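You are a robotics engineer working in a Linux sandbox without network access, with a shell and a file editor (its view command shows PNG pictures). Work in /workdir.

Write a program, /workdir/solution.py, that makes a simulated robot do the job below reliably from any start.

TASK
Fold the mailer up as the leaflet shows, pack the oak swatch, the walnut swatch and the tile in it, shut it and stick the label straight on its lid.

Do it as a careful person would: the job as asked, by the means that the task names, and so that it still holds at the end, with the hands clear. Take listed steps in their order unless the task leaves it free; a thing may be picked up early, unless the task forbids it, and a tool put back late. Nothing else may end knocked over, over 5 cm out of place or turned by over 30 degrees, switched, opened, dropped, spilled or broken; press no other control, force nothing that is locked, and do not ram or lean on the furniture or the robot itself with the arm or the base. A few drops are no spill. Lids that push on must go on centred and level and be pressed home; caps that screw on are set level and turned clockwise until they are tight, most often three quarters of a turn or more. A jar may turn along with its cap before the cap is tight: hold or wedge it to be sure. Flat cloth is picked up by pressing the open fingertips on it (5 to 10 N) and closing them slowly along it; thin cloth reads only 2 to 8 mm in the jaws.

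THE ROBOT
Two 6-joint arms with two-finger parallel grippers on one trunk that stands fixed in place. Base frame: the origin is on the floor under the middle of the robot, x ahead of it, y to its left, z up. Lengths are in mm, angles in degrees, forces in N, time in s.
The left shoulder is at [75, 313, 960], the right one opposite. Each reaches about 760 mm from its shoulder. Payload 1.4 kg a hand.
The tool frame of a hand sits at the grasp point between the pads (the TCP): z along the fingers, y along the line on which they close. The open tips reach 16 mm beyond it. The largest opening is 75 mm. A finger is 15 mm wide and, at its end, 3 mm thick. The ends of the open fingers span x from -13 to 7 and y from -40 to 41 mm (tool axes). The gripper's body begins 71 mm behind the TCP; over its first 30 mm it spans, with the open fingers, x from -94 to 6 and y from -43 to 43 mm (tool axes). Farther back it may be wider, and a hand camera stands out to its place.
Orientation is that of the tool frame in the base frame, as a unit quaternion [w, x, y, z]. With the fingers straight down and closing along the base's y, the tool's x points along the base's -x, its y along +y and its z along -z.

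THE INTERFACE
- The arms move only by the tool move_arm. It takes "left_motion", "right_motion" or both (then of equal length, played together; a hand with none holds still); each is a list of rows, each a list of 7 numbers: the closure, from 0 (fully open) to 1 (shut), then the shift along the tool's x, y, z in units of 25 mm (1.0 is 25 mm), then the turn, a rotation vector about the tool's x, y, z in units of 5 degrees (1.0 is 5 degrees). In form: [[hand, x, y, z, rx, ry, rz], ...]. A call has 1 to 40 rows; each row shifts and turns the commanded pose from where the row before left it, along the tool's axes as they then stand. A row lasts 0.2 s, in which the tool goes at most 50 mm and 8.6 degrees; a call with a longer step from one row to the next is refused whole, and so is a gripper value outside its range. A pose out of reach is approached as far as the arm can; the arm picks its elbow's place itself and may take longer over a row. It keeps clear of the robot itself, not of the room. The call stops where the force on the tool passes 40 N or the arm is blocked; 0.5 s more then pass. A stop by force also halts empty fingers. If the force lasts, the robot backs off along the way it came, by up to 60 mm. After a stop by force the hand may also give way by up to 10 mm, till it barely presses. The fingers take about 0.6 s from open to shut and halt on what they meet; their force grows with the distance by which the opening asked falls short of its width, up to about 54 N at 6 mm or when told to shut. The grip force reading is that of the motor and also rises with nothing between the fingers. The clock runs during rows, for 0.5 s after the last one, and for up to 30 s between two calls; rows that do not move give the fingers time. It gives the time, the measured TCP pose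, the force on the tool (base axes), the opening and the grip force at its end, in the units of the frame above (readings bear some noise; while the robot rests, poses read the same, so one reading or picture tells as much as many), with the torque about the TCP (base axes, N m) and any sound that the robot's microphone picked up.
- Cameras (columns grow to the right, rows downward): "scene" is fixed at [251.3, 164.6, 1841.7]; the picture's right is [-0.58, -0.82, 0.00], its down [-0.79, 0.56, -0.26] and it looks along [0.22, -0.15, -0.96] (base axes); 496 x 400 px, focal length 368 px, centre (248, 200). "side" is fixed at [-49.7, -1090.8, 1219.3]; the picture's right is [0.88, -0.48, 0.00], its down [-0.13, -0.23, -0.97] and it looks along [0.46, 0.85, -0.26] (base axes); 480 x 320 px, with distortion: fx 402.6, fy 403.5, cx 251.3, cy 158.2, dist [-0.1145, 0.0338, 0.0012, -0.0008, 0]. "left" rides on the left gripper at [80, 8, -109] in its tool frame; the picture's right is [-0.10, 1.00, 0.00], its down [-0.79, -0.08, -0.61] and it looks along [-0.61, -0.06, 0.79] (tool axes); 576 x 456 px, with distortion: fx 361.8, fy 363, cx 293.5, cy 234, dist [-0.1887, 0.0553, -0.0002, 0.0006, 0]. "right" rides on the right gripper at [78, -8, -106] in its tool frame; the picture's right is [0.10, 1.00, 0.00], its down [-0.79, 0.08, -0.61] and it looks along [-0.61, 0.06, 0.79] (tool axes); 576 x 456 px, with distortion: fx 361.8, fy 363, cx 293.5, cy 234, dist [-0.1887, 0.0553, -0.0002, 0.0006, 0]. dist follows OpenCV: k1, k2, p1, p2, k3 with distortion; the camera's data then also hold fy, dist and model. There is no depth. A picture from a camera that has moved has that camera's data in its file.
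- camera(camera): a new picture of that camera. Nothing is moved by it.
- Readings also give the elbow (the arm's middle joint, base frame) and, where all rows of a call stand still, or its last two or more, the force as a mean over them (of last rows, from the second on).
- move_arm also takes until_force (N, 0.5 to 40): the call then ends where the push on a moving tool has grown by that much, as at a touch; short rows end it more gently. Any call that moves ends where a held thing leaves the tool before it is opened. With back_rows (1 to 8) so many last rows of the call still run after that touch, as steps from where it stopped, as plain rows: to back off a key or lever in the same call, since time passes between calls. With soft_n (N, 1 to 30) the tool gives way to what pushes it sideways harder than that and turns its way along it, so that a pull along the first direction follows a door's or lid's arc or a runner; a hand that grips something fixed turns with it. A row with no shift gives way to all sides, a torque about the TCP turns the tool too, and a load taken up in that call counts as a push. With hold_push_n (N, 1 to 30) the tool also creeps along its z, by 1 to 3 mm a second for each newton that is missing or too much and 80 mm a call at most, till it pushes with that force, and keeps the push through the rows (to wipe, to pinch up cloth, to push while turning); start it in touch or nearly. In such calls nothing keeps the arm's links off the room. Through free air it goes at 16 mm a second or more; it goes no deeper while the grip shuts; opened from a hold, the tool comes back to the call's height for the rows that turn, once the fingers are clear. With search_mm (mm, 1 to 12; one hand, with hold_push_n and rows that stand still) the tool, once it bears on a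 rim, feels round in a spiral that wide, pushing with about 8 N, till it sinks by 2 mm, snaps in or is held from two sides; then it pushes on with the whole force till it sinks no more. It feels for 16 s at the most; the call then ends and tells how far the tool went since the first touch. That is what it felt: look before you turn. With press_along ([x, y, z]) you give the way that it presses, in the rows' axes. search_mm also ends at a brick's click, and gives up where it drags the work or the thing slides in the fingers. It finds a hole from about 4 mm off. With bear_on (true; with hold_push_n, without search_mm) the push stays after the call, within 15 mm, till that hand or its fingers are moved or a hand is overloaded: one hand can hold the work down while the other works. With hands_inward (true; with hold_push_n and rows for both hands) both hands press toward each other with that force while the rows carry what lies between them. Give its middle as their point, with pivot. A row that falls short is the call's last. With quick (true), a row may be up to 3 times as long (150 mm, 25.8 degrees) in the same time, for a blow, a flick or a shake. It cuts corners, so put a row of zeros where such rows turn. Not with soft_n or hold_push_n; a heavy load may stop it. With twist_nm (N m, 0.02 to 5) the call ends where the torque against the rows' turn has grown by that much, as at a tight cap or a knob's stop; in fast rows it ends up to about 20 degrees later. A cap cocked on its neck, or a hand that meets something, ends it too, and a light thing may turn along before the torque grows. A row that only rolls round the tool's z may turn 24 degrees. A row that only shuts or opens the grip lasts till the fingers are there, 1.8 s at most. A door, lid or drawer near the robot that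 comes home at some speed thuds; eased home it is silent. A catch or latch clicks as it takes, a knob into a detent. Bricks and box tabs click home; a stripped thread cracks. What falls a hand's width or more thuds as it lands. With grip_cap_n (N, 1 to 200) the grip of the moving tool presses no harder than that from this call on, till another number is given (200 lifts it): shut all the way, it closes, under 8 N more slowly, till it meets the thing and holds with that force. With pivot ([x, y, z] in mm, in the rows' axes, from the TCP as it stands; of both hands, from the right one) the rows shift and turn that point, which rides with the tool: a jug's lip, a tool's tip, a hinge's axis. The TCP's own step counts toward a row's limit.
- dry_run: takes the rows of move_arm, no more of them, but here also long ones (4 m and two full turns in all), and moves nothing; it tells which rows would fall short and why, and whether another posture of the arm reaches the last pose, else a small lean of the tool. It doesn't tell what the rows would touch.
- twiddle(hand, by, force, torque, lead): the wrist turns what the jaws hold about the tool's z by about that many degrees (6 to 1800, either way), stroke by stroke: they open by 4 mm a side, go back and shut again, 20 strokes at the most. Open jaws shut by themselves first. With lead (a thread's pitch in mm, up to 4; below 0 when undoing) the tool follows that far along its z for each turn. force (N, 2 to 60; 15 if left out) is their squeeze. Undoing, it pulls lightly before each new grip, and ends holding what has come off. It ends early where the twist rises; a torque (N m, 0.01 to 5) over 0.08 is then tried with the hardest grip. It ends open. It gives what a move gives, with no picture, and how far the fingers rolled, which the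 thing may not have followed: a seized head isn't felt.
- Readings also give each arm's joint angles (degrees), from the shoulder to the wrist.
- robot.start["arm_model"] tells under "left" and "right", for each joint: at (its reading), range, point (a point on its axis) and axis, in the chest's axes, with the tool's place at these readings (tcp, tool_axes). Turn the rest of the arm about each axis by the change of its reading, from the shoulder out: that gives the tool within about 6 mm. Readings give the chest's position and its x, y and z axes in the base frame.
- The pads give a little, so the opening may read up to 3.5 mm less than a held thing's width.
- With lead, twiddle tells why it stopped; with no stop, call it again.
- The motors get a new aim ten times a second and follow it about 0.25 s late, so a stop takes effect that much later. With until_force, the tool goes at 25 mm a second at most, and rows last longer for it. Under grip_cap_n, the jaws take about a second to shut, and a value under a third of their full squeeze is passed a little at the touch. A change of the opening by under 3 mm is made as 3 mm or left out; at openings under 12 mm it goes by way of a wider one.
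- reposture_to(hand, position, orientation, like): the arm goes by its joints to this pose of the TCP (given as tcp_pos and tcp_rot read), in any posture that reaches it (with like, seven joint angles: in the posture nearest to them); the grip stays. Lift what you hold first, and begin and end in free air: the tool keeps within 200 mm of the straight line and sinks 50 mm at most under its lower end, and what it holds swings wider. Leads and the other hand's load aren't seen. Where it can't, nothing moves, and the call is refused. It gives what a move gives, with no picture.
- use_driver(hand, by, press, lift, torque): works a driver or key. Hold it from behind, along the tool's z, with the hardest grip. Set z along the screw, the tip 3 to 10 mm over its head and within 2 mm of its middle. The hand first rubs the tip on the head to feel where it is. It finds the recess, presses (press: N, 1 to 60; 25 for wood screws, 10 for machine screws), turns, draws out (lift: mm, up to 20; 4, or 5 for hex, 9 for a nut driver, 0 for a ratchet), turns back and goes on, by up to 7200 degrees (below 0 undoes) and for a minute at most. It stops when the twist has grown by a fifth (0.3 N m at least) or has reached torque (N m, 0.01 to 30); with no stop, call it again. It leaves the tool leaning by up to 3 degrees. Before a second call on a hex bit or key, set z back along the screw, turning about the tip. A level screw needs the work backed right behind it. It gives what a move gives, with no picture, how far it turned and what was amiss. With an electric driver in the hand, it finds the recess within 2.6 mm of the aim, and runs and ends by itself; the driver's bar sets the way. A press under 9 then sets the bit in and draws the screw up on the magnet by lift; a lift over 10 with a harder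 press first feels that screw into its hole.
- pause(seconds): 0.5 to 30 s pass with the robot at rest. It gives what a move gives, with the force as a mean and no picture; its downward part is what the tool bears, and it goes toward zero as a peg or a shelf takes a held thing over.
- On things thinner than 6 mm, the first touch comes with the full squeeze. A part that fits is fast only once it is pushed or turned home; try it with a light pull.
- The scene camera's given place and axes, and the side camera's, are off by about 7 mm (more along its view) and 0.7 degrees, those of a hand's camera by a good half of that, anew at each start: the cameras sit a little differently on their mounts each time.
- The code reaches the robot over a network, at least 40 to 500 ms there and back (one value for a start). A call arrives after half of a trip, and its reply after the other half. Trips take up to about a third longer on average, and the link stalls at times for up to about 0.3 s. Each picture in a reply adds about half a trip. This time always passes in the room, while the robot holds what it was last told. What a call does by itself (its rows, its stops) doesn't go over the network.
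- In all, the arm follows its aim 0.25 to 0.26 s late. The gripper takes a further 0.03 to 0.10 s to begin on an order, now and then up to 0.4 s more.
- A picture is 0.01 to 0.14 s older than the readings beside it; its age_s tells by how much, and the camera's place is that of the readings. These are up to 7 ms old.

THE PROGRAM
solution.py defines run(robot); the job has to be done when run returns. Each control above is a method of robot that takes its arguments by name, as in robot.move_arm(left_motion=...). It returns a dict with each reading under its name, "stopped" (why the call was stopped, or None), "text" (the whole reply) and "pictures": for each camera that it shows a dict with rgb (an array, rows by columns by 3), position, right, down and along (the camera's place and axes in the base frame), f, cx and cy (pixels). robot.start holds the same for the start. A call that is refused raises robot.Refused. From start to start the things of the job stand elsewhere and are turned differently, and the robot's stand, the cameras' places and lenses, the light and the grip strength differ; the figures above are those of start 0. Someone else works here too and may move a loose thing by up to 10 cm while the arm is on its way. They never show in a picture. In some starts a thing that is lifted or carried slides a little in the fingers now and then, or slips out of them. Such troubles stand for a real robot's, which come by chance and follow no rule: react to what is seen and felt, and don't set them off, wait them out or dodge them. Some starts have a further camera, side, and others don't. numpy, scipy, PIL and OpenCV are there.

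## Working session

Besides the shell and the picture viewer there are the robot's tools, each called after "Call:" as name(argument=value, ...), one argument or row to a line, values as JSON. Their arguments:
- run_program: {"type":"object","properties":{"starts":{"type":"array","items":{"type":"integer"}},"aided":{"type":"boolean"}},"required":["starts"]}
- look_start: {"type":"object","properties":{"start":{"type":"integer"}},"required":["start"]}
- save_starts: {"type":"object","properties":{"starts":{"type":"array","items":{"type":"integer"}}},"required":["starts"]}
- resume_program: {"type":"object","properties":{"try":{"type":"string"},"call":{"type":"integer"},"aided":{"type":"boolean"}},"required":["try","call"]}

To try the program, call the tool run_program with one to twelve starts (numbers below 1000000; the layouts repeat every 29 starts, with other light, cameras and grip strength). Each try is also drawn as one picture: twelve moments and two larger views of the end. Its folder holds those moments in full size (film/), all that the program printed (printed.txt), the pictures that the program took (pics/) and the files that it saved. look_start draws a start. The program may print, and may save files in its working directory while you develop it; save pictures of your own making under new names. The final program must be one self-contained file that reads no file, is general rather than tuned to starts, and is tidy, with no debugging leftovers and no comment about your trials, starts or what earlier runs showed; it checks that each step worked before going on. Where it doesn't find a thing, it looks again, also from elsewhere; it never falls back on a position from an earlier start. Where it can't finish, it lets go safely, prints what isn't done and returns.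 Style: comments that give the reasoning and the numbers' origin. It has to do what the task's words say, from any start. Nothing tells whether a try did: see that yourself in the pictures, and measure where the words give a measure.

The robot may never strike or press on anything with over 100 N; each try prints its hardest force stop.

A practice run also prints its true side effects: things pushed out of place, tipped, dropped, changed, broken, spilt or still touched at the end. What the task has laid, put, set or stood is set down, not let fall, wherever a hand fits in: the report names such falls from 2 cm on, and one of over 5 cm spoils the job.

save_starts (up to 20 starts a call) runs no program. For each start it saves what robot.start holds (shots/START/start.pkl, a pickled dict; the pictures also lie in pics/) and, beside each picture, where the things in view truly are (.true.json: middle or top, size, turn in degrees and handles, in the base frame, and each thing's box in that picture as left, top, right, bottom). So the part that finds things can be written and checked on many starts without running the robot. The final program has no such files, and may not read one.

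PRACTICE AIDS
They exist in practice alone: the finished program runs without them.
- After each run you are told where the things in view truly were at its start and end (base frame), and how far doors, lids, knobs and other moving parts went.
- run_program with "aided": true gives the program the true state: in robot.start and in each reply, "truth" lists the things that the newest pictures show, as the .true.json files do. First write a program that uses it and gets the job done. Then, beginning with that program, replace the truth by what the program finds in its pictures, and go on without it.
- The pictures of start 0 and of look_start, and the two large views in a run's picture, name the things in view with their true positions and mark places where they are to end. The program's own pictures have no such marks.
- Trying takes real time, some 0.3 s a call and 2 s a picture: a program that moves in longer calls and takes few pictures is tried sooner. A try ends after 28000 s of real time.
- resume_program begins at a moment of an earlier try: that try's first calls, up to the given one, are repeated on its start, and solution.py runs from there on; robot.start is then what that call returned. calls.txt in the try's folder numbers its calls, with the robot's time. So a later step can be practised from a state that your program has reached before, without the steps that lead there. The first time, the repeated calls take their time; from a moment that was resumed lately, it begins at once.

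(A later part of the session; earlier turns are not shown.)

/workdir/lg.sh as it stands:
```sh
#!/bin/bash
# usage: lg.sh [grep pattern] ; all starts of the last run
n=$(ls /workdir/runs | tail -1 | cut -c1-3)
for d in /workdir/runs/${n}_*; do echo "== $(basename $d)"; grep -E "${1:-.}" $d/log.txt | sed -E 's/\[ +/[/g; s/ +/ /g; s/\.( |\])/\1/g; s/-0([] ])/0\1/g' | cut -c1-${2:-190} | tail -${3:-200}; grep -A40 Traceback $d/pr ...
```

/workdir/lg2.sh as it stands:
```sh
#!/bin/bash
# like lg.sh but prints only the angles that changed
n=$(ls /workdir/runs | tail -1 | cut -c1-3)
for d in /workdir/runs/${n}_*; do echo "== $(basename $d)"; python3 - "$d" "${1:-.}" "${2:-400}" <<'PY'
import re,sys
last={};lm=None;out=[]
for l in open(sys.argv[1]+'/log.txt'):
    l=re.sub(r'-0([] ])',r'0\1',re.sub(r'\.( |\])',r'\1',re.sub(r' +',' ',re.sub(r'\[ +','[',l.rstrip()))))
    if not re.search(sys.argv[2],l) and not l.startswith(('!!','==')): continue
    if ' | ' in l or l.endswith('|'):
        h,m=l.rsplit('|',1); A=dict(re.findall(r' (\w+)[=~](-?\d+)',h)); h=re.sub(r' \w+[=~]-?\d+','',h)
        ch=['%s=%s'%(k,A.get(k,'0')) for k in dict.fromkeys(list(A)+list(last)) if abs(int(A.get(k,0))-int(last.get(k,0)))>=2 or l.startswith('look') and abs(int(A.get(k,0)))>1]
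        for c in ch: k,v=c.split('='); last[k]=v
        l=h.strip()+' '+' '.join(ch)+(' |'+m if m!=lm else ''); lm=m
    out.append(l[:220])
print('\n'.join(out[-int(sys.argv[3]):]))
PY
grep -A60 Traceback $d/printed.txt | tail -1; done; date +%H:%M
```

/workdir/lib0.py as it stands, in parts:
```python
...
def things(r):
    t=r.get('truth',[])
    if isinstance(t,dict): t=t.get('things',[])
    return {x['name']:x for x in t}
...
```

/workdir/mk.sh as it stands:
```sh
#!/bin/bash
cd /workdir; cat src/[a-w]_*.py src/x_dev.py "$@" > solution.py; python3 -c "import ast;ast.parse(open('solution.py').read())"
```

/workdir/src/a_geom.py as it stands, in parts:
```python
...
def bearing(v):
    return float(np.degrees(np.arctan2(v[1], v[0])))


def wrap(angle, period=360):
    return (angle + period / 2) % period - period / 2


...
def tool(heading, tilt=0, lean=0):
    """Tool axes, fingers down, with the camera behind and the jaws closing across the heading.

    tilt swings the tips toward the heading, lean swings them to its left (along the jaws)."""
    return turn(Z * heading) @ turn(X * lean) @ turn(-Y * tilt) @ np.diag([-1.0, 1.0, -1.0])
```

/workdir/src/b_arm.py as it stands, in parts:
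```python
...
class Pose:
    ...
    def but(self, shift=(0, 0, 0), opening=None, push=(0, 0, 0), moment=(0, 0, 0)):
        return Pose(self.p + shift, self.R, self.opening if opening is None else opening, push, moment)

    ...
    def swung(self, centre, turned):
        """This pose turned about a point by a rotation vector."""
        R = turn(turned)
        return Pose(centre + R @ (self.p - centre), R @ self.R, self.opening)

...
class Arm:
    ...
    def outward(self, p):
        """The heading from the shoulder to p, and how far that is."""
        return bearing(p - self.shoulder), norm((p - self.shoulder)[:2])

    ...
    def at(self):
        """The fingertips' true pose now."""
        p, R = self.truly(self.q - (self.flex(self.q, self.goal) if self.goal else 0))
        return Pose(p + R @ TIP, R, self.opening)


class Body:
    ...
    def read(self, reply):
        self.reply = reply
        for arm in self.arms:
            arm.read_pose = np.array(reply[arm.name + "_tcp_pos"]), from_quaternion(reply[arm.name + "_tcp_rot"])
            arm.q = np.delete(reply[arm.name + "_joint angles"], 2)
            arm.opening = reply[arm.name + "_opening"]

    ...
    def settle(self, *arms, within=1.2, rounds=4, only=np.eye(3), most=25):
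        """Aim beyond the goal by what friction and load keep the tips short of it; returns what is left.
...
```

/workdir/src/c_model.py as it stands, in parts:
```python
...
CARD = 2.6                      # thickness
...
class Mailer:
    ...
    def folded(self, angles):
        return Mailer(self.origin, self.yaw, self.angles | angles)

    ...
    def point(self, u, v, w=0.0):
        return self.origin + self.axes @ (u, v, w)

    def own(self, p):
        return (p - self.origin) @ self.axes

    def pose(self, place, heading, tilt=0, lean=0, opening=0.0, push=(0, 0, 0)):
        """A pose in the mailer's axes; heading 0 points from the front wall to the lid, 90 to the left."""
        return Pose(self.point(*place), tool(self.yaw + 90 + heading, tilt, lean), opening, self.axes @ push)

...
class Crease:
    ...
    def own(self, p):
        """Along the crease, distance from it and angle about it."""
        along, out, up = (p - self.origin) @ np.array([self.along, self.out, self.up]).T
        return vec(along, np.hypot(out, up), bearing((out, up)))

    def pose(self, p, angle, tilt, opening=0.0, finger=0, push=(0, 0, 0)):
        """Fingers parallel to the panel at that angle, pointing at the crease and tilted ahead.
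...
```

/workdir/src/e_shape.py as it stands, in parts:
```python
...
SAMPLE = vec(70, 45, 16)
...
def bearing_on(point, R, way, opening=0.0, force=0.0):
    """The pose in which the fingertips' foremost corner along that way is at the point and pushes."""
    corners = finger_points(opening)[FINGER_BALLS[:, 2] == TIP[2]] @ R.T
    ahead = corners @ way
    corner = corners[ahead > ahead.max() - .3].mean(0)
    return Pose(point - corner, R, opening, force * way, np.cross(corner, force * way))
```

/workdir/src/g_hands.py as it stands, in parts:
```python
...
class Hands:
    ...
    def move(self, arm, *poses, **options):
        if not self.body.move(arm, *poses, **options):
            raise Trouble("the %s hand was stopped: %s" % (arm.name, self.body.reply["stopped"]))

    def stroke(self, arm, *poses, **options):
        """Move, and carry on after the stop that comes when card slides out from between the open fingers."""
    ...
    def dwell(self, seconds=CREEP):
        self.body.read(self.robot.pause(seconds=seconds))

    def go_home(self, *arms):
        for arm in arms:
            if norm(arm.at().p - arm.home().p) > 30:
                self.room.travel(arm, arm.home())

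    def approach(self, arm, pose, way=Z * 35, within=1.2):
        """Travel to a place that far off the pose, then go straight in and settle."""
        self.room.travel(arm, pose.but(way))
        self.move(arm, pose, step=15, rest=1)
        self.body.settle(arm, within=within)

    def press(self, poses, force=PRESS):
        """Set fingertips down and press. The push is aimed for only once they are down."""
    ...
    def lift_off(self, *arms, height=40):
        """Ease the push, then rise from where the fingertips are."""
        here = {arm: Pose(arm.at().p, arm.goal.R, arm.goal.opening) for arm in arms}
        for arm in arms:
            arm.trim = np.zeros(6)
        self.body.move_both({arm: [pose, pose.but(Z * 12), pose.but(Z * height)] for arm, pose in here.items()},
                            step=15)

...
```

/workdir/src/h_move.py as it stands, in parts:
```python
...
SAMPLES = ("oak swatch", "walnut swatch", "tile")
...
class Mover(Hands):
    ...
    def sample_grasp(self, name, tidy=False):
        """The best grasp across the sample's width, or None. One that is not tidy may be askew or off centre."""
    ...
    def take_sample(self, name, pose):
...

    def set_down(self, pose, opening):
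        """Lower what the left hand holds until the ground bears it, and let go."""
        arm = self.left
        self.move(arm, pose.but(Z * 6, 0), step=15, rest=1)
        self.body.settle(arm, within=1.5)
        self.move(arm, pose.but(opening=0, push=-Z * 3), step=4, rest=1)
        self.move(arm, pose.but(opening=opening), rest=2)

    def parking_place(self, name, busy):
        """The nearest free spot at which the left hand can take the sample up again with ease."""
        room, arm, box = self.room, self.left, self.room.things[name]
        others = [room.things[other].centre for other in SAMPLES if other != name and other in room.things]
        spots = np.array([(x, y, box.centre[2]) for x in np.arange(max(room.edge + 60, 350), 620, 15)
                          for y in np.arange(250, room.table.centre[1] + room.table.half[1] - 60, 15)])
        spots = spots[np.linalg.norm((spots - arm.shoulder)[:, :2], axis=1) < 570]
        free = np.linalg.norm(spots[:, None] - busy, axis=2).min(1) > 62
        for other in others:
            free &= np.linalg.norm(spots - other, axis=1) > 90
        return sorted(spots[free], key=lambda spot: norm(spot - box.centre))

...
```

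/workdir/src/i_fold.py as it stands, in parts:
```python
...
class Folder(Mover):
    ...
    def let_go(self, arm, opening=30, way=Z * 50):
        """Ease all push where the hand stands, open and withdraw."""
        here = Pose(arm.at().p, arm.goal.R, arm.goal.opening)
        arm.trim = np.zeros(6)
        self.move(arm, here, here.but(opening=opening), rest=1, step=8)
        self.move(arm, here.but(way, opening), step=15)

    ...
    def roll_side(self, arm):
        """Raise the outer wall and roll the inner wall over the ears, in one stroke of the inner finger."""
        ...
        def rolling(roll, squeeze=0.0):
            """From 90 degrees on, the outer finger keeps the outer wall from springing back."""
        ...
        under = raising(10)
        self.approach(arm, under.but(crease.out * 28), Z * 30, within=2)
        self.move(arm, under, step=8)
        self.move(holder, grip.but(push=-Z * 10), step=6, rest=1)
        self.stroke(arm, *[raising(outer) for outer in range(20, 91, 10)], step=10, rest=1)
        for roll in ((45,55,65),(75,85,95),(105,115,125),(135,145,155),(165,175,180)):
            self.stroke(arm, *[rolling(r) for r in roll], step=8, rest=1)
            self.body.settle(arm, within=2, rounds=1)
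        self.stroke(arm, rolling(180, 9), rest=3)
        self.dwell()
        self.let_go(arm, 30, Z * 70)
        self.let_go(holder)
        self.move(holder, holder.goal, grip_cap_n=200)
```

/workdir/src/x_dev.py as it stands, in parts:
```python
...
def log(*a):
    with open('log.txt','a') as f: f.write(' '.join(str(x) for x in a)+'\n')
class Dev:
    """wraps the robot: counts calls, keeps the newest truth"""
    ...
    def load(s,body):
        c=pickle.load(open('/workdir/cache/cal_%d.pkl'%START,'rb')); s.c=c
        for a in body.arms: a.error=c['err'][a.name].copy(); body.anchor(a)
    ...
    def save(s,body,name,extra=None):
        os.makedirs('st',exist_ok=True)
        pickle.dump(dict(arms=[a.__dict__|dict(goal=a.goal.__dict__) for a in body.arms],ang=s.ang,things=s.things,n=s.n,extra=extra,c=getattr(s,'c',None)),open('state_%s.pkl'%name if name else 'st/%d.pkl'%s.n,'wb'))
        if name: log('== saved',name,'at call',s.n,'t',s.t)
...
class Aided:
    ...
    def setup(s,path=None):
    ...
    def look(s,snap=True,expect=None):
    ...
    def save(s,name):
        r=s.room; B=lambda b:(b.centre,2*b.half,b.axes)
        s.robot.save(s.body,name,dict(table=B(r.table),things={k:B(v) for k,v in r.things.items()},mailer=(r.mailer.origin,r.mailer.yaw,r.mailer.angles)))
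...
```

View /workdir/runs/045_start0/pics/322_left.png

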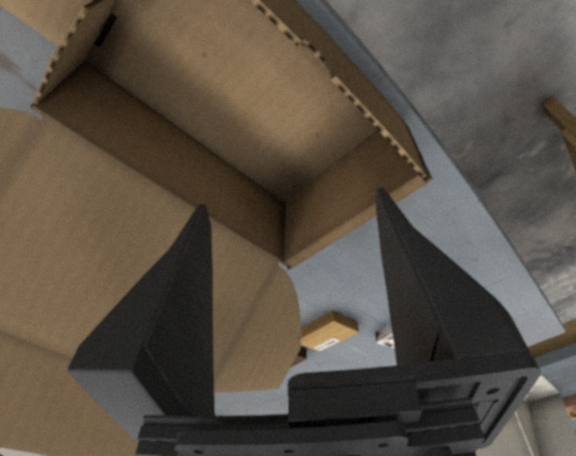

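View /workdir/start0/pics/000_scene.png

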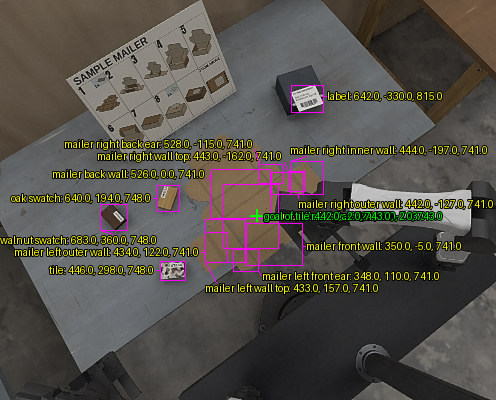

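```bash
cd /workdir && ./lg2.sh; echo; cd runs/043_start0; python3 - <<'E'
import re
L=open('log.txt').read().splitlines()
for l in L:
    m=re.match(r'#(\d+)',l)
    if m and 218<int(m.group(1))<250: print(re.sub(r' +',' ',l)[:250])
E
```

```text
== 045_start0
#244 run l [-91 -1 23] e[-1 -1 -1] F[1 1 8] o9 F=91 B=92 RFe=88 LFe=90 RBe=90 LBe=90 Lo=90 Lt=71 Li=109 lid=-44 tuck=9 | 419 74 742 y-89 t0
#245 run l [-90 -1 24] e[0 0 0] F[0 0 19] o9 Lt=74 Li=106
#246 run l [-91 -4 15] e[-1 -3 -10] F[1 1 13] o10 Lt=77 Li=103 | 418 73 742 y-89 t0
['t: 461.1', "left joints allow a turn about the tool's z of: [140.0, -100", 'stops so far: 1']
#247 let_go l [-90 -4 12] e[1 0 -2] F[1 2 -1] o30 
#248 let_go l [-92 -6 80] e[-1 -2 -4] F[0 -1 -1] o30 
#249 run l [-91 -6 80] e[0 -2 -4] F[0 0 0] o30 
look F=91 B=91 RFe=88 LFe=90 RBe=90 LBe=90 Lo=90 Lt=76 Li=103 lid=-44 tuck=9
#252 press l [-87 32 77] e[1 0 4] F[1 -1 3] o0 
#253 settled l [-87 31 73] e[1 -1 -1] F[0 -2 1] o0 
!! #254 heard click, click
!! #254 heard: click, click
#254 press l [-87 31 68] e[1 -1 0] F[0 -2 11] o0 Lt=81 Li=99
#255 run l [-87 31 68] e[1 -1 0] F[0 -2 17] o0 Lt=89 Li=91
#256 run l [-86 31 68] e[2 -1 0] F[1 0 22] o0 Lt=94 Li=86
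#257 run l [-86 32 69] e[2 0 2] F[0 -2 27] o0 
#258 lift_off l [-86 31 105] e[0 0 -4] F[0 2 -1] o0 
#260 press l [-87 -18 77] e[1 0 4] F[1 -1 0] o0  | 418 73 741 y-89 t0
#261 settled l [-89 -18 72] e[-1 0 -1] F[0 0 0] o0 
#262 press l [-89 -19 66] e[-1 -1 -1] F[-1 -3 11] o0  | 418 73 742 y-89 t0
#263 run l [-89 -19 67] e[-1 -1 -1] F[-1 -2 15] o0  | 418 73 741 y-89 t0
#264 run l [-88 -18 68] e[0 0 0] F[-1 -1 21] o0 
#265 run l [-88 -18 68] e[0 0 1] F[-1 -2 27] o0 
#266 lift_off l [-90 -19 105] e[-2 0 -3] F[2 4 -1] o0  | 418 73 742 y-89 t0
#267 let_go r [89 20 39] e[0 -1 -1] F[0 1 0] o30 RBe=88 | 418 73 741 y-89 t0
#268 let_go r [94 16 83] e[4 -4 -7] F[3 -3 -2] o30 
look F=91 B=91 RFe=88 LFe=90 RBe=88 LBe=90 Lo=90 Lt=93 Li=86 lid=-44 tuck=9
look F=91 B=91 RFe=88 LFe=90 RBe=88 LBe=90 Lo=90 Lt=93 Li=86 lid=-44 tuck=9
== saved one at call 274 t 500.7
01:49

#220 approach r [90. 40. 49.] e[-0. 6. 0.] F[-4. 5. -1.] o34 F=92 B=76 RFe=88 LFe~88 RBe=88 LBe=88 lid=-44 tuck~9 | 417 72 742 y-89 t0
#222 settled r [90. 32. 49.] e[ 0. -1. -0.] F[ 1. -1. -0.] o34 F=92 B=76 RFe=88 LFe~88 RBe=88 LBe=88 lid=-44 tuck~9 | 417 72 742 y-89 t0
#223 roll_side r [89. 32. 49.] e[-1. -1. -1.] F[ 1. -0. 0.] o2 F=92 B=76 RFe=88 LFe~88 RBe=90 LBe=88 lid=-44 tuck~9 | 418 71 741 y-90 t0
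#224 roll_side r [89. 22. 41.] e[-1. 1. 0.] F[-0. -0. 10.] o2 F=92 B=92 RFe=88 LFe~88 RBe=90 LBe=88 lid=-44 tuck~9 | 418 71 742 y-90 t0
#225 roll_side r [93. 21. 40.] e[-1. 1. -1.] F[-2. -1. 4.] o2 F=92 B=92 RFe=88 LFe~88 RBe=90 LBe=88 Ro=4 lid=-44 tuck~9 | 418 71 748 y-90 t4
#227 approach l [-247. -12. 12.] e[ -3. -11. 0.] F[ 0. -1. 0.] o0 F=92 B=92 RFe=88 LFe~88 RBe=90 LBe~88 Ro=4 lid~-44 tuck~9 | 418 71 748 y-90 t4
#229 settled l [-245. -1. 12.] e[-1. -0. 0.] F[-0. -1. 1.] o0 F=92 B=92 RFe=88 LFe~88 RBe=90 LBe~88 Ro=4 lid~-44 tuck~9 | 418 71 748 y-90 t4
#230 roll_side l [-216. -1. 9.] e[-0. -0. -3.] F[-3. 2. -2.] o0 F~92 B=92 RFe=88 LFe~88 RBe=90 LBe~88 Ro=4 lid~-44 tuck~9 | 418 71 748 y-90 t4
#231 roll_side r [89. 22. 41.] e[-1. 2. 0.] F[ 2. -2. 11.] o2 F=92 B=92 RFe=88 LFe~88 RBe=89 LBe~88 Lo=6 Lt=4 Li=3 lid~-44 tuck~9 | 418 71 742 y-90 t0
#232 roll_side l [-90. 1. 90.] e[4. 2. 4.] F[-2. 1. 2.] o66 F~92 B~92 RFe=88 LFe=90 RBe=89 LBe=90 Lo=90 Lt=15 Li=13 lid~-44 tuck~9 | 419 71 742 y-90 t0
#233 roll_side l [-71. 0. 73.] e[8. 1. 2.] F[-0. -0. 0.] o66 F~92 B~92 RFe=88 LFe=90 RBe=89 LBe=90 Lo=90 Lt=46 Li=14 lid~-44 tuck~9 | 419 71 741 y-90 t0
#234 settled l [-75. 0. 73.] e[4. 1. 1.] F[-1. 1. 1.] o66 F~92 B~92 RFe=88 LFe=90 RBe=89 LBe=90 Lo=90 Lt=46 Li=13 lid~-44 tuck~9 | 419 71 741 y-90 t0
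#235 roll_side l [-70. -0. 60.] e[2. 0. 3.] F[-2. -1. 2.] o55 F~92 B~92 RFe=88 LFe=90 RBe=89 LBe=90 Lo=90 Lt=66 Li=17 lid~-44 tuck~9 | 419 71 741 y-90 t0
#236 settled l [-70. -0. 57.] e[2. 0. 1.] F[-1. -1. 3.] o55 F~92 B~92 RFe=88 LFe=90 RBe=89 LBe=90 Lo=90 Lt=67 Li=20 lid~-44 tuck~9 | 419 71 741 y-90 t0
#237 roll_side l [-71. 1. 45.] e[2. 2. 2.] F[-2. -2. 3.] o44 F=91 B~92 RFe=88 LFe=90 RBe=89 LBe=90 Lo=90 Lt=68 Li=52 lid~-44 tuck~9 | 419 71 741 y-90 t0
#238 settled l [-71. 1. 44.] e[2. 1. 1.] F[-0. 0. 4.] o44 F=91 B~92 RFe=88 LFe=90 RBe=89 LBe=90 Lo=90 Lt=68 Li=53 lid~-44 tuck~9 | 419 71 741 y-90 t0
#239 roll_side l [-82. 1. 31.] e[-1. 2. 1.] F[2. 1. 2.] o25 F~91 B~92 RFe=88 LFe=90 RBe=89 LBe=90 Lo=89 Lt=76 Li=81 lid~-44 tuck~9 | 419 71 741 y-90 t0
#240 settled l [-81. 0. 29.] e[ 0. 1. -1.] F[-1. -1. 2.] o26 F~91 B~92 RFe=88 LFe=90 RBe=89 LBe=90 Lo=89 Lt=75 Li=81 lid~-44 tuck~9 | 419 71 741 y-90 t0
#241 roll_side l [-88. 0. 28.] e[2. 1. 4.] F[ 0. -0. 5.] o10 F~91 B~92 RFe=88 LFe=90 RBe=89 LBe=90 Lo=90 Lt=69 Li=110 lid~-44 tuck~9 | 419 70 741 y-90 t0
#242 settled l [-88. -1. 21.] e[0. 0. 0.] F[-0. -1. -1.] o10 F~91 B~92 RFe=88 LFe=90 RBe=90 LBe=90 Lo=90 Lt=69 Li=110 lid~-44 tuck~9 | 420 71 742 y-89 t0
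#243 roll_side l [-91. -2. 22.] e[-1. -1. -3.] F[ 1. -1. -2.] o9 F~91 B~92 RFe=88 LFe=90 RBe=90 LBe=90 Lo=90 Lt=71 Li=109 lid~-44 tuck~9 | 419 73 742 y-89 t0
#245 let_go l [-90. -1. 21.] e[ 2. 0. -0.] F[2. 1. 1.] o30 F~91 B~92 RFe=88 LFe=90 RBe=89 LBe=90 Lo=89 Lt=65 Li=99 lid~-44 tuck~9 | 419 75 742 y-90 t1
#246 let_go l [-91. -3. 90.] e[ 1. -1. -2.] F[ 1. -1. -1.] o30 F~91 B~92 RFe=88 LFe=88 RBe=90 LBe=88 Lo=51 Lt=42 Li=64 lid~-44 tuck~9 | 417 75 743 y-89 t1
#247 let_go r [87. 21. 40.] e[ 1. -1. -1.] F[ 1. -1. 0.] o30 F~91 B=76 RFe=88 LFe=88 RBe=88 LBe=88 Lo=51 Lt=42 Li=64 lid~-44 tuck~9 | 419 74 741 y-90 t0
#248 let_go r [90. 19. 82.] e[ 4. -4. -8.] F[ 2. -2. -2.] o30 F~91 B~76 RFe=88 LFe=88 RBe=88 LBe=88 Lo=51 Lt=42 Li=64 lid~-44 tuck~9 | 419 74 741 y-90 t0
#249 roll_side r [90. 19. 83.] e[ 4. -3. -7.] F[ 0. 0. -1.] o30 F~91 B~76 RFe=88 LFe=88 RBe=88 LBe=88 Lo=51 Lt=42 Li=64 lid~-44 tuck~9 | 419 74 741 y-90 t0
```

```bash
cd /workdir && python3 - <<'E'
p='src/i_fold.py'; s=open(p).read()
old=s[s.index("        self.stroke(arm, rolling(180, 9), rest=3)"):]
new='''        self.stroke(arm, rolling(180, 9), rest=3)
        self.dwell()
        # Under a light grip the pads slip down the double wall, and drag the inner wall's tabs to the floor.
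        for cap, force in ((10, 8), (10, 20), (7, 20)):
            self.body.move(arm, arm.goal.but(opening=0, push=-Z * force), rest=4, grip_cap_n=cap)
        self.let_go(arm, 30, Z * 70)
        self.move(arm, arm.goal.but(opening=0), grip_cap_n=200)
        self.latch(arm)
        self.let_go(holder)
        self.move(holder, holder.goal, grip_cap_n=200)

    def latch(self, arm):
        """Press on the wall's top until its tabs have clicked into the floor."""
        mailer = self.mailer
        self.press({arm: bearing_on(mailer.point(-88 * arm.side, 0, 67), tool(mailer.yaw + 90, 5), -Z)}, 10)
        self.move(arm, arm.goal.but(push=-Z * 17), rest=3)
        self.lift_off(arm)
'''
open(p,'w').write(s.replace(old,new))
E
cat > e25.py <<'E'
class J(Aided,Folder): pass
def run(robot):
    j=J(Dev(robot)); j.setup('045_start0/state_one.pkl'); L,R=j.body.arms; room=j.room
    j.move(R,R.goal,grip_cap_n=200)
    j.roll_side(R); room.mailer=j.mailer.folded({'right '+k:90 for k in('outer','top','inner')}); j.go_home(L,R); j.look(); j.save('box')
E
./mk.sh e25.py && python3 mock.py runs/045_start0/state_one.pkl
```

```text
mock ok, t=58
```

Call:
resume_program(
  try="045_start0",
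  call=274,
  aided=true,
)

```text
start 0: the program ran to its end; ended at 573 s after 41 calls; force stops 0; side effects: none; picture: runs/046_start0/film.png
truly, at the start (base frame, mm): mailer middle [438.0, -3.0, 741.0], turned -88.0 degrees; oak swatch middle [640.0, 194.0, 748.0], turned 129.0 degrees; mailer inside top [442.0, -2.0, 743.0], turned -88.0 degrees; walnut swatch middle [683.0, 360.0, 748.0], turned 10.0 degrees; tile middle [446.0, 298.0, 748.0], turned 61.0 degrees; label middle [642.0, -330.0, 815.0], turned -105.0 degrees; mailer front wall middle [350.0, -5.0, 741.0], turned to -0.0 degrees (shut 90.0, open 0.0); mailer right front ear middle [355.0, -120.0, 741.0], turned to -0.0 degrees (shut 90.0, open 0.0); mailer left front ear middle [348.0, 110.0, 741.0], turned to -0.0 degrees (shut 90.0, open 0.0); mailer right outer wall middle [442.0, -127.0, 741.0], turned to -0.0 degrees (shut 90.0, open 0.0); mailer right wall top middle [443.0, -162.0, 741.0], turned to 0.0 degrees (shut 90.0, open 0.0); mailer right inner wall middle [444.0, -197.0, 741.0], turned to 0.0 degrees (shut 90.0, open 0.0); mailer left outer wall middle [434.0, 122.0, 741.0], turned to -0.0 degrees (shut 90.0, open 0.0); mailer back wall middle [526.0, 0.0, 741.0], turned to -0.0 degrees (shut 90.0, open 0.0); mailer right back ear middle [528.0, -115.0, 741.0], turned to 0.0 degrees (shut 90.0, open 0.0); mailer left wall top middle [433.0, 157.0, 741.0], turned to 0.0 degrees (shut 90.0, open 0.0)
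truly, at the end (base frame, mm): mailer middle [420.0, 75.0, 741.0], turned -89.0 degrees; oak swatch middle [585.0, 346.0, 748.0], turned -175.0 degrees; mailer inside top [424.0, 75.0, 743.0], turned -89.0 degrees; walnut swatch middle [683.0, 360.0, 748.0], turned 10.0 degrees; tile middle [512.0, 419.0, 748.0], turned 13.0 degrees; label middle [642.0, -330.0, 815.0], turned -105.0 degrees; mailer left wall top middle [418.0, 165.0, 804.0], turned to 92.8 degrees (shut 90.0, open 0.0); mailer left front ear middle [387.0, 164.0, 771.0], turned to 89.5 degrees (shut 90.0, open 0.0); mailer left outer wall middle [418.0, 168.0, 773.0], turned to 89.6 degrees (shut 90.0, open 0.0); mailer left inner wall middle [418.0, 161.0, 773.0], turned to 86.5 degrees (shut 90.0, open 0.0); mailer left lid wing middle [511.0, 182.0, 845.0], turned to 0.3 degrees (shut 90.0, open 0.0); mailer front wall middle [364.0, 74.0, 773.0], turned to 90.8 degrees (shut 90.0, open 0.0); mailer lid middle [513.0, 77.0, 845.0], turned to -43.7 degrees (shut 90.0, open 0.0); mailer back wall middle [476.0, 76.0, 773.0], turned to 90.6 degrees (shut 90.0, open 0.0); mailer right wall top middle [422.0, -15.0, 805.0], turned to 84.7 degrees (shut 90.0, open 0.0); mailer right front ear middle [391.0, -16.0, 771.0], turned to 89.5 degrees (shut 90.0, open 0.0)
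truly, parts that move: mailer front wall turns from 90 (shut) to 0 (open) degrees: -0 at the start, -0 to 91.2 on the way, 90.8 at the end; mailer right front ear turns from 90 (shut) to 0 (open) degrees: -0 at the start, -0 to 90 on the way, 89.5 at the end; mailer left front ear turns from 90 (shut) to 0 (open) degrees: -0 at the start, -0 to 90 on the way, 89.5 at the end; mailer right outer wall turns from 90 (shut) to 0 (open) degrees: -0 at the start, -0 to 90.4 on the way, 89.6 at the end; mailer right wall top turns from 90 (shut) to 0 (open) degrees: 0 at the start, -0.3 to 99 on the way, 84.7 at the end; mailer right inner wall turns from 90 (shut) to 0 (open) degrees: 0 at the start, 0 to 110.4 on the way, 94.6 at the end; mailer left outer wall turns from 90 (shut) to 0 (open) degrees: -0 at the start, -0 to 90.4 on the way, 89.6 at the end; mailer back wall turns from 90 (shut) to 0 (open) degrees: -0 at the start, -0 to 90.9 on the way, 90.6 at the end
```

```bash
cd /workdir && ./lg2.sh
```

```text
== 046_start0
#275 run r [428 -136 186] e[2 3 0] F[0 1 1] o0 F=91 B=91 RFe=88 LFe=90 RBe=88 LBe=90 Lo=90 Lt=93 Li=86 lid=-44 tuck=9 | 418 73 741 y-89 t0
#277 approach l [-91 21 43] e[-1 0 1] F[-1 0 0] o34 
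#277 settled l [-91 21 43] e[-1 0 1] F[-1 0 0] o34 
#278 roll_side l [-91 21 41] e[-1 -1 0] F[0 2 0] o9  | 418 74 742 y-89 t0
#279 roll_side l [-91 22 43] e[-1 1 2] F[0 -1 8] o9 
#280 roll_side l [-95 22 42] e[-1 1 1] F[1 1 5] o9  | 418 75 750 y-89 t5
#282 approach r [248 -3 12] e[4 -2 0] F[0 1 0] o0  | 419 74 750 y-89 t5
#283 settled r [244 -2 11] e[0 -1 -1] F[0 -1 1] o0 
#284 roll_side r [214 -1 12] e[-2 0 0] F[0 -1 0] o0 
#285 roll_side l [-91 22 43] e[-1 1 2] F[-1 -2 9] o9 Ro=5 Rt=3 Ri=2 | 419 74 744 y-89 t1
#286 roll_side r [97 -1 86] e[2 -1 0] F[3 -2 1] o66 RFe=90 RBe=90 Ro=90 Rt=12 Ri=10 | 419 74 743 y-89 t1
#287 roll_side r [78 -2 71] e[-2 -1 -1] F[2 -4 3] o66 Rt=46 Ri=13
#288 settled r [78 -1 72] e[-1 0 0] F[1 -1 2] o66 
#289 roll_side r [71 -1 56] e[0 -1 -1] F[2 -1 2] o55 Rt=80 | 419 74 742 y-89 t0
#289 settled r [71 -1 56] e[0 -1 -1] F[2 -1 2] o55 
#290 roll_side r [70 -1 46] e[-4 0 4] F[3 -2 3] o44 Rt=99 Ri=15 | 419 75 742 y-89 t0
#291 settled r [70 0 44] e[-4 1 1] F[1 -2 3] o44 Ri=20 | 419 75 741 y-89 t0
#292 roll_side r [79 3 36] e[-2 3 6] F[3 -4 6] o26 Ri=51
#293 settled r [78 1 32] e[-3 1 2] F[1 0 4] o26 Ri=54
#294 roll_side r [84 2 31] e[-6 3 7] F[0 0 8] o15 Rt=79 Ri=90
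#295 settled r [86 3 31] e[-4 3 7] F[0 -1 11] o14 Rt=77 Ri=93
#296 roll_side r [86 3 31] e[-4 3 7] F[0 1 12] o14 Rt=74 Ri=96
!! #298 heard click, click
!! #298 heard: click, click
#298 roll_side r [88 5 30] e[-2 5 6] F[0 -3 16] o9 Rt=81 Ri=99
#299 roll_side r [89 2 12] e[-1 3 -13] F[-3 2 16] o10 Rt=86 Ri=95
#300 roll_side r [89 1 6] e[-1 2 -18] F[-2 2 16] o10 
#301 let_go r [91 -2 4] e[2 -4 -2] F[1 -1 0] o30  | 419 75 742 y-89 t0
#302 let_go r [92 -3 69] e[3 -5 -7] F[0 1 -2] o30 
#303 roll_side r [91 -3 69] e[3 -5 -7] F[0 -1 -1] o0 
#305 press r [89 5 74] e[1 -2 0] F[0 0 1] o0 
#306 settled r [88 7 74] e[0 0 0] F[-1 0 1] o0 
#307 press r [90 5 67] e[2 -2 -1] F[4 -5 10] o0  | 419 75 741 y-89 t0
#308 latch r [89 6 68] e[1 -1 0] F[-2 1 18] o0 
#309 lift_off r [90 3 100] e[1 -3 -8] F[1 -4 -2] o0  | 420 75 742 y-89 t0
#310 let_go l [-92 23 42] e[-1 -1 -1] F[-1 -1 -1] o30  | 420 75 741 y-89 t0
#311 let_go l [-91 23 89] e[0 0 -4] F[0 -1 -1] o30 
#312 roll_side l [-92 23 89] e[-1 0 -4] F[0 0 0] o30 
look F=91 B=91 RFe=90 LFe=90 RBe=90 LBe=90 Ro=90 Lo=90 Rt=85 Lt=93 Ri=95 Li=86 lid=-44 tuck=9
== saved box at call 315 t 572.8
01:52
```

```bash
cd /workdir && python3 - <<'E'
import json
d=json.load(open('shots/0/pics/000_scene.true.json'))
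print(d.keys())
for t in d['things']:
    if not t['name'].startswith('mailer ') or 'inside' in t['name'] or 'lid' in t['name']: print(t)
for k in d:
    if k!='things': print(k,d[k])
E
ls runs/046_start0 runs/046_start0/film
```

```text
dict_keys(['time_s', 'things'])
{'name': 'mailer', 'centre': [438.0, -3.0, 741.0], 'size': [186.0, 113.0, 3.0], 'yaw': -88.0, 'tilt': 0, 'foot_top_z': [740.0, 743.0], 'box': [223, 184, 278, 248]}
{'name': 'oak swatch', 'centre': [640.0, 194.0, 748.0], 'size': [70.0, 45.0, 16.0], 'yaw': 129.0, 'tilt': 0, 'foot_top_z': [740.0, 756.0], 'box': [157, 185, 179, 211]}
{'name': 'mailer inside', 'top': [442.0, -2.0, 743.0], 'size': [142.0, 86.0], 'yaw': -88.0}
{'name': 'walnut swatch', 'centre': [683.0, 360.0, 748.0], 'size': [70.0, 45.0, 16.0], 'yaw': 10.0, 'tilt': 0, 'foot_top_z': [740.0, 756.0], 'box': [100, 204, 127, 230]}
{'name': 'tile', 'centre': [446.0, 298.0, 748.0], 'size': [70.0, 45.0, 16.0], 'yaw': 61.0, 'tilt': 0, 'foot_top_z': [740.0, 756.0], 'box': [160, 261, 185, 280]}
{'name': 'label', 'centre': [642.0, -330.0, 815.0], 'size': [80.0, 70.0, 0.0], 'yaw': -105.0, 'tilt': 0, 'foot_top_z': [815.0, 816.0], 'box': [291, 85, 323, 112]}
time_s 0.0
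runs/046_start0:
calls.txt
film
film.png
log.txt
pics
printed.txt
shots.pkl
solution.py
st
state_box.pkl

runs/046_start0/film:
00_454s.png
01_479s.png
02_479s.png
03_501s.png
04_501s.png
05_528s.png
06_528s.png
07_556s.png
08_556s.png
09_573s.png
10_573s.png
11_573s.png
```

View /workdir/runs/046_start0/film.png

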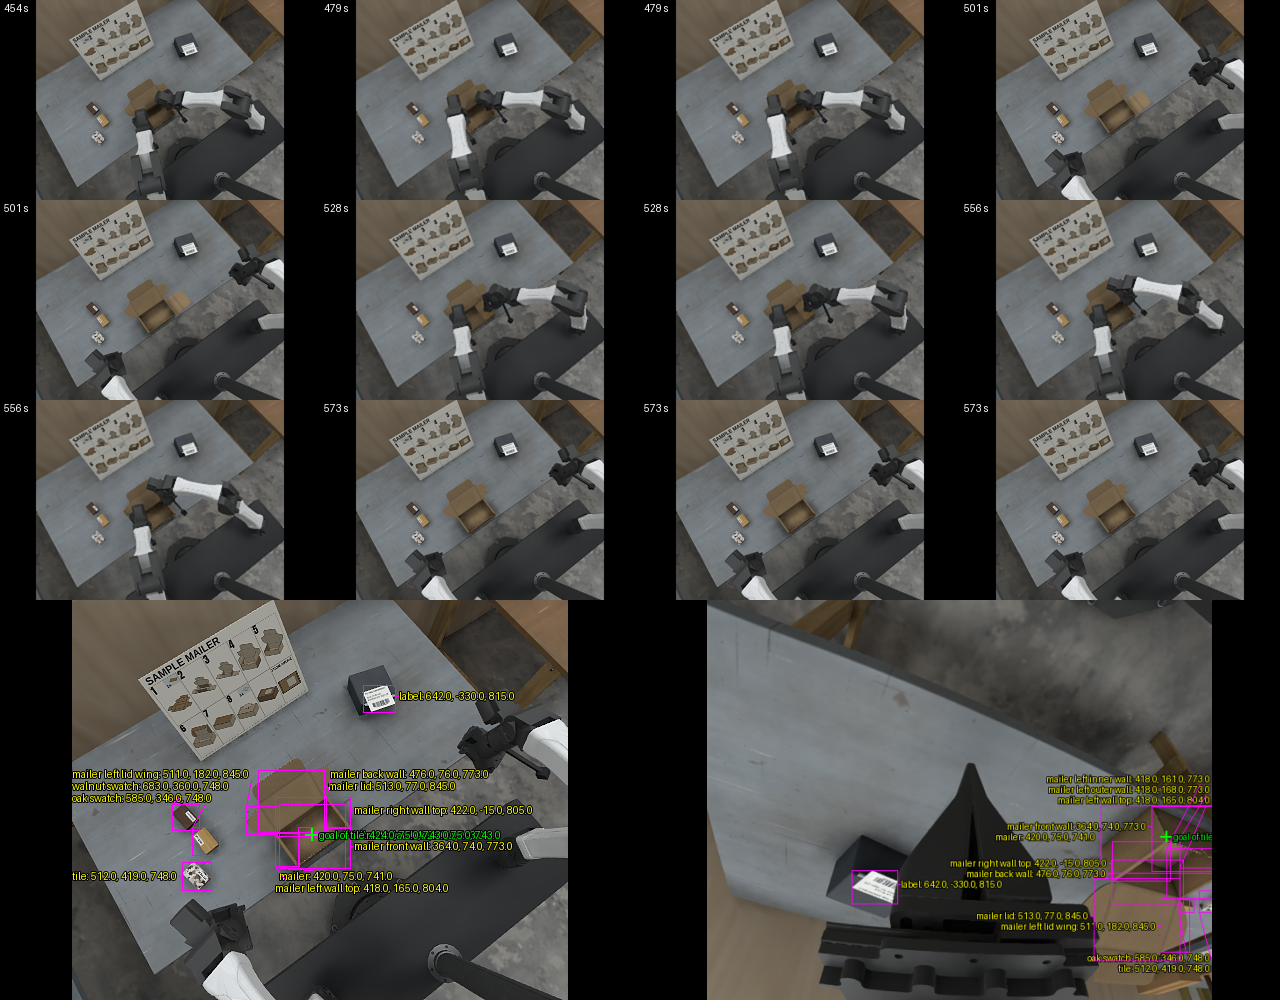

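```bash
cd /workdir && cat > src/j_pack.py <<'E'

# ---------------------------------------------------------------- packing

# The samples lie side by side, clear of the wings and the tuck flap. The hand is too broad to set one
# down beside a wall, so the two light ones are set down nearer the middle and nudged outward.
PACKED_V = 5.0
PACKED_U = {"oak swatch": -50.0, "walnut swatch": 50.0, "tile": 0.0}
SET_DOWN_U = 18.0


class Packer(Folder):
    def pack(self, name):
        arm, box, mailer = self.left, self.room.things[name], self.mailer
        grasp = self.sample_grasp(name, tidy=True)
        if not self.take_sample(name, grasp):
            return False
        held = arm.at()
        del self.room.things[name]
        side = np.sign(PACKED_U[name])
        swivel = wrap(mailer.yaw + 180 - bearing(grasp.R[:, 1]))
        spot = mailer.point(side * SET_DOWN_U, PACKED_V, CARD + SAMPLE[2] / 2)
        down = grasp.swung(box.centre, Z * swivel).but(spot - box.centre + Z * (held.p - grasp.p)[2], 0)
        self.move(arm, grasp.but(Z * 40, 0))
        self.approach(arm, down.but(Z * 85), Z * 15, within=2)
        self.move(arm, down.but(Z * 25), step=12, rest=1)
        self.body.settle(arm)
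        self.set_down(down, 51)
        self.move(arm, down.but(Z * 24, 51), step=12)
        if side:
            self.nudge(side, abs(PACKED_U[name]))
        self.move(arm, arm.goal.but(Z * 85), step=20)
        return True

    def nudge(self, side, to):
        """Push a sample outward with the back of the shut fingers, which is broad enough to keep it square."""
        def pusher(u, w):
            return self.mailer.pose((side * (u - SAMPLE[1] / 2 - 5), 0, w), side * 4, 22)

        self.move(self.left, pusher(SET_DOWN_U + 10, 30), pusher(SET_DOWN_U - 7, 30), pusher(SET_DOWN_U - 7, 9), step=12,
                  rest=1)
        self.body.settle(self.left, within=1.5)
        self.move(self.left, pusher(to - 3, 9), step=5, rest=1)
        self.move(self.left, pusher(to, 9), rest=1)
        self.body.settle(self.left, within=1)
        self.move(self.left, pusher(to - 15, 12), step=8)
E
cat > e26.py <<'E'
class J(Aided,Packer): pass
def run(robot):
    j=J(Dev(robot)); j.setup('046_start0/state_box.pkl'); L,R=j.body.arms; room=j.room
    for name in SAMPLES:
        j.pack(name); j.go_home(L); j.look(); M=j.mailer
        for k in SAMPLES: log('==',k,M.own(room.things[k].centre),wrap(room.things[k].yaw-M.yaw-90,180))
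        for k in SAMPLES[:SAMPLES.index(name)+1]: room.things.pop(k,0)
    j.save('packed')
E
sed -i 's/for k in SAMPLES: log(.==.,k,M.own/for k in SAMPLES*(not MOCK): log("==",k,M.own/' e26.py
./mk.sh e26.py && python3 mock.py runs/046_start0/state_box.pkl
```

```text
mock ok, t=78
```

Call:
resume_program(
  try="046_start0",
  call=315,
  aided=true,
)

```text
start 0: the program crashed; ended at 688 s after 80 calls; force stops 1, the hardest at 40 N; side effects: fs walnut is still touched; picture: runs/047_start0/film.png
truly, at the start (base frame, mm): mailer middle [438.0, -3.0, 741.0], turned -88.0 degrees; oak swatch middle [640.0, 194.0, 748.0], turned 129.0 degrees; mailer inside top [442.0, -2.0, 743.0], turned -88.0 degrees; walnut swatch middle [683.0, 360.0, 748.0], turned 10.0 degrees; tile middle [446.0, 298.0, 748.0], turned 61.0 degrees; label middle [642.0, -330.0, 815.0], turned -105.0 degrees; mailer front wall middle [350.0, -5.0, 741.0], turned to -0.0 degrees (shut 90.0, open 0.0); mailer right front ear middle [355.0, -120.0, 741.0], turned to -0.0 degrees (shut 90.0, open 0.0); mailer left front ear middle [348.0, 110.0, 741.0], turned to -0.0 degrees (shut 90.0, open 0.0); mailer right outer wall middle [442.0, -127.0, 741.0], turned to -0.0 degrees (shut 90.0, open 0.0); mailer right wall top middle [443.0, -162.0, 741.0], turned to 0.0 degrees (shut 90.0, open 0.0); mailer right inner wall middle [444.0, -197.0, 741.0], turned to 0.0 degrees (shut 90.0, open 0.0); mailer left outer wall middle [434.0, 122.0, 741.0], turned to -0.0 degrees (shut 90.0, open 0.0); mailer back wall middle [526.0, 0.0, 741.0], turned to -0.0 degrees (shut 90.0, open 0.0); mailer right back ear middle [528.0, -115.0, 741.0], turned to 0.0 degrees (shut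 90.0, open 0.0); mailer left wall top middle [433.0, 157.0, 741.0], turned to 0.0 degrees (shut 90.0, open 0.0)
truly, at the end (base frame, mm): mailer middle [420.0, 75.0, 741.0], turned -89.0 degrees; oak swatch middle [426.0, 129.0, 751.0], turned 175.0 degrees; mailer inside top [424.0, 75.0, 743.0], turned -89.0 degrees; walnut swatch middle [433.0, 29.0, 751.0], turned 10.0 degrees; tile middle [431.0, 71.0, 760.0], turned 5.0 degrees; label middle [642.0, -330.0, 815.0], turned -105.0 degrees; mailer back wall middle [476.0, 76.0, 773.0], turned to 90.5 degrees (shut 90.0, open 0.0); mailer front wall middle [364.0, 74.0, 773.0], turned to 90.6 degrees (shut 90.0, open 0.0); mailer right inner wall middle [422.0, -12.0, 774.0], turned to 94.6 degrees (shut 90.0, open 0.0); mailer right outer wall middle [422.0, -19.0, 773.0], turned to 89.6 degrees (shut 90.0, open 0.0); mailer right back ear middle [453.0, -15.0, 771.0], turned to 89.5 degrees (shut 90.0, open 0.0); mailer left inner wall middle [418.0, 161.0, 773.0], turned to 86.6 degrees (shut 90.0, open 0.0); mailer right wall top middle [422.0, -15.0, 805.0], turned to 84.7 degrees (shut 90.0, open 0.0); mailer right front ear middle [391.0, -16.0, 771.0], turned to 89.5 degrees (shut 90.0, open 0.0); mailer left outer wall middle [418.0, 168.0, 773.0], turned to 89.6 degrees (shut 90.0, open 0.0); mailer left wall top middle [418.0, 165.0, 804.0], turned to 92.8 degrees (shut 90.0, open 0.0)
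truly, parts that move: mailer front wall turns from 90 (shut) to 0 (open) degrees: -0 at the start, -0 to 91.1 on the way, 90.6 at the end; mailer right front ear turns from 90 (shut) to 0 (open) degrees: -0 at the start, -0 to 90 on the way, 89.5 at the end; mailer left front ear turns from 90 (shut) to 0 (open) degrees: -0 at the start, -0 to -0 on the way, -0 at the end; mailer right outer wall turns from 90 (shut) to 0 (open) degrees: -0 at the start, -0 to 90.4 on the way, 89.6 at the end; mailer right wall top turns from 90 (shut) to 0 (open) degrees: 0 at the start, -0.3 to 99 on the way, 84.7 at the end; mailer right inner wall turns from 90 (shut) to 0 (open) degrees: 0 at the start, 0 to 110.4 on the way, 94.6 at the end; mailer left outer wall turns from 90 (shut) to 0 (open) degrees: -0 at the start, -0 to 89.7 on the way, 89.6 at the end; mailer back wall turns from 90 (shut) to 0 (open) degrees: -0 at the start, -0 to 90.9 on the way, 90.5 at the end
Traceback (most recent call last):
  File "solution.py", line 1532, in run
    j.pack(name); j.go_home(L); j.look(); M=j.mailer
    ~~~~~~^^^^^^
  File "solution.py", line 1401, in pack
    self.set_down(down, 51)
    ~~~~~~~~~~~~~^^^^^^^^^^
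  File "solution.py", line 1165, in set_down
    self.move(arm, pose.but(opening=opening), rest=2)
    ~~~~~~~~~^^^^^^^^^^^^^^^^^^^^^^^^^^^^^^^^^^^^^^^^
  File "solution.py", line 962, in move
    raise Trouble("the %s hand was stopped: %s" % (arm.name, self.body.reply["stopped"]))
<run_path>.Trouble: the left hand was stopped: stopped in row 2 (left hand): the force on the tool passed its limit at 40 N (the readings are from after the stop); the commanded pose is now the measured one
```

```bash
cd /workdir && ./lg2.sh
```

```text
== 047_start0
#317 approach l [-271 169 10] e[-3 -1 3] F[-1 -1 1] o66 F=91 B=91 RFe=90 LFe=90 RBe=90 LBe=90 Ro=90 Lo=90 Rt=85 Lt=93 Ri=95 Li=86 lid=-44 tuck=9 | 420 75 741 y-89 t0
#319 settled l [-268 170 6] e[0 0 -1] F[0 -2 0] o66 
#320 take_sample l [-267 168 3] e[1 -2 -4] F[1 2 1] o45 
#321 take_sample l [-267 168 3] e[1 -2 -4] F[1 0 1] o44 
#322 pack l [-268 166 33] e[0 -4 -13] F[0 0 -2] o44 
#324 approach l [-19 5 90] e[-1 0 0] F[1 2 1] o44 
#324 settled l [-19 5 90] e[-1 0 0] F[1 2 1] o44 
#325 pack l [-20 5 30] e[-2 0 0] F[-1 -4 1] o44 
#328 settled l [-18 5 29] e[0 0 -1] F[0 -1 -1] o44 
#329 set_down l [-18 5 12] e[0 0 1] F[0 0 1] o44 
#329 settled l [-18 5 12] e[0 0 1] F[0 0 1] o44 
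#330 set_down l [-20 2 5] e[-2 -3 0] F[-1 0 3] o44 
#331 set_down l [-18 5 7] e[0 0 2] F[1 3 -2] o51 
#332 pack l [-19 5 26] e[-1 0 -3] F[2 2 -2] o51 
#333 nudge l [18 2 12] e[1 2 3] F[-1 0 0] o0 
#337 settled l [16 -1 7] e[0 -1 -2] F[0 0 -1] o0 
#338 nudge l [-18 -1 9] e[2 -1 0] F[1 1 -1] o0 
#339 nudge l [-20 0 9] e[3 0 0] F[1 2 0] o0 
#340 settled l [-23 0 10] e[0 0 1] F[2 1 0] o0 
#341 nudge l [-11 2 16] e[-3 2 4] F[-2 -2 1] o0 
#342 pack l [-10 -1 95] e[-2 -1 -2] F[-1 1 -2] o0 
look F=91 B=91 RFe=90 LFe=90 RBe=90 LBe=90 Ro=90 Lo=90 Rt=85 Lt=93 Ri=95 Li=86 lid=-44 tuck=9
== oak swatch [-47.9 5.8 11 ] -8.408128701234318
== walnut swatch [-280.4 267.9 8 ] 9.591871298765653
== tile [-342.3 98 8 ] 12.591871298765653
#346 approach l [-284 267 10] e[-4 -1 2] F[0 -1 1] o66 
#350 settled l [-279 268 5] e[1 0 -3] F[-1 2 -2] o66 
#351 take_sample l [-279 267 9] e[2 -1 1] F[0 -1 0] o44 
#352 take_sample l [-279 267 8] e[2 -1 1] F[0 -2 0] o44 
#353 pack l [-280 262 39] e[1 -6 -9] F[0 0 -2] o44 
#355 approach l [16 4 95] e[-2 -1 -1] F[-1 2 0] o44 
#356 settled l [18 5 95] e[0 0 -1] F[-3 -2 0] o44 
#357 pack l [20 6 38] e[2 1 2] F[1 -1 1] o44 
#360 settled l [18 5 36] e[0 0 0] F[-1 -1 0] o44 
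#361 set_down l [19 7 20] e[1 2 3] F[0 0 1] o44 
#365 settled l [17 6 16] e[-1 1 -1] F[0 -2 0] o44 
#366 set_down l [17 3 11] e[-1 -2 0] F[0 -2 3] o44 
#367 set_down l [19 6 12] e[1 1 1] F[-1 -1 0] o51 
#368 pack l [18 5 34] e[0 0 -1] F[0 0 -1] o51 
#369 nudge l [-14 4 14] e[2 4 5] F[1 0 0] o0 
#370 settled l [-16 0 9] e[1 0 0] F[1 -1 1] o0 
#371 nudge l [17 0 8] e[-3 0 -1] F[-2 -2 0] o0 
#372 nudge l [21 -1 8] e[-2 -1 -1] F[-1 -1 1] o0 
#373 settled l [22 0 9] e[0 0 0] F[-2 -2 1] o0 
#374 nudge l [8 -4 6] e[1 -4 -6] F[2 1 0] o0 
#375 pack l [7 -2 90] e[0 -2 -7] F[0 1 -1] o0 
look F=91 B=90 RFe=90 LFe=90 RBe=90 LBe=90 Ro=90 Lo=90 Rt=85 Lt=93 Ri=95 Li=87 lid=-44 tuck=9
== oak swatch [-47.9 5.8 11 ] -8.408128701234318
== walnut swatch [44.2 10.2 11 ] 9.591871298765653
== tile [-342.3 98 8 ] 12.591871298765653
#379 approach l [-342 96 8] e[0 -2 1] F[0 1 1] o66 
#381 settled l [-343 98 6] e[-1 0 -1] F[0 -1 1] o66 
#382 take_sample l [-344 99 6] e[-1 1 -1] F[-1 0 0] o45 
#383 take_sample l [-343 99 6] e[-1 1 -1] F[0 0 1] o44 
#384 pack l [-343 95 37] e[0 -3 -10] F[0 0 -3] o44 
#386 approach l [-1 0 90] e[-1 -5 -3] F[-1 -1 -1] o44 
#387 settled l [0 4 92] e[0 -1 -2] F[0 0 0] o44 
#388 pack l [0 6 34] e[0 1 0] F[2 1 0] o44 
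#388 settled l [0 6 34] e[0 1 0] F[2 1 0] o44 
#389 set_down l [2 10 24] e[2 5 10] F[-1 0 3] o44 
#393 settled l [5 12 22] e[5 7 8] F[-2 -2 16] o44 
#394 set_down l [5 14 22] e[5 9 14] F[-4 -6 22] o44 
!! #395 stopped stopped in row 2 (left hand): the force on the tool passed its limit at 40 N (the readings are from after the stop); the commanded pose is now the measured one
#395 set_down l [7 13 19] e[0 0 0] F[2 4 0] o51 
<run_path>.Trouble: the left hand was stopped: stopped in row 2 (left hand): the force on the tool passed its limit at 40 N (the readings are from after the stop); the commanded pose is now the measured one
01:58
```

```bash
cd /workdir && python3 - <<'E'
p='src/h_move.py'; s=open(p).read()
old=s[s.index("    def set_down(self"):s.index("    def parking_place")]
new='''    def set_down(self, pose, opening):
        """Lower what the left hand holds until the ground bears it, and let go."""
        arm = self.left
        self.move(arm, pose.but(Z * 22, 0), step=15, rest=1)
        self.body.settle(arm)
        self.move(arm, pose.but(Z * 4, 0), pose.but(opening=0, push=-Z * 3), step=6, rest=1)
        if (arm.at().p - pose.p)[2] > 6:
            # Caught on a neighbour's edge: sideways it slips off that, and shoves the neighbour aside.
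            self.move(arm, *[pose.but(pose.R[:, 1] * aside, 0, -Z * 3) for aside in (12, -12, 0)], step=4, rest=1)
        self.move(arm, arm.at().but(opening=0), arm.at().but(opening=opening), rest=2)

'''
s=s.replace(old,new); open(p,'w').write(s)
p='src/j_pack.py'; s=open(p).read()
s=s.replace("side * 4, 22)","-side * 4, 22)").replace('-50.0','-52.0').replace(' 50.0',' 52.0')
s=s.replace('''        self.move(arm, down.but(Z * 25), step=12, rest=1)
        self.body.settle(arm)
''','')
open(p,'w').write(s)
E
./mk.sh e26.py && python3 mock.py runs/046_start0/state_box.pkl
```

```text
mock ok, t=76
```

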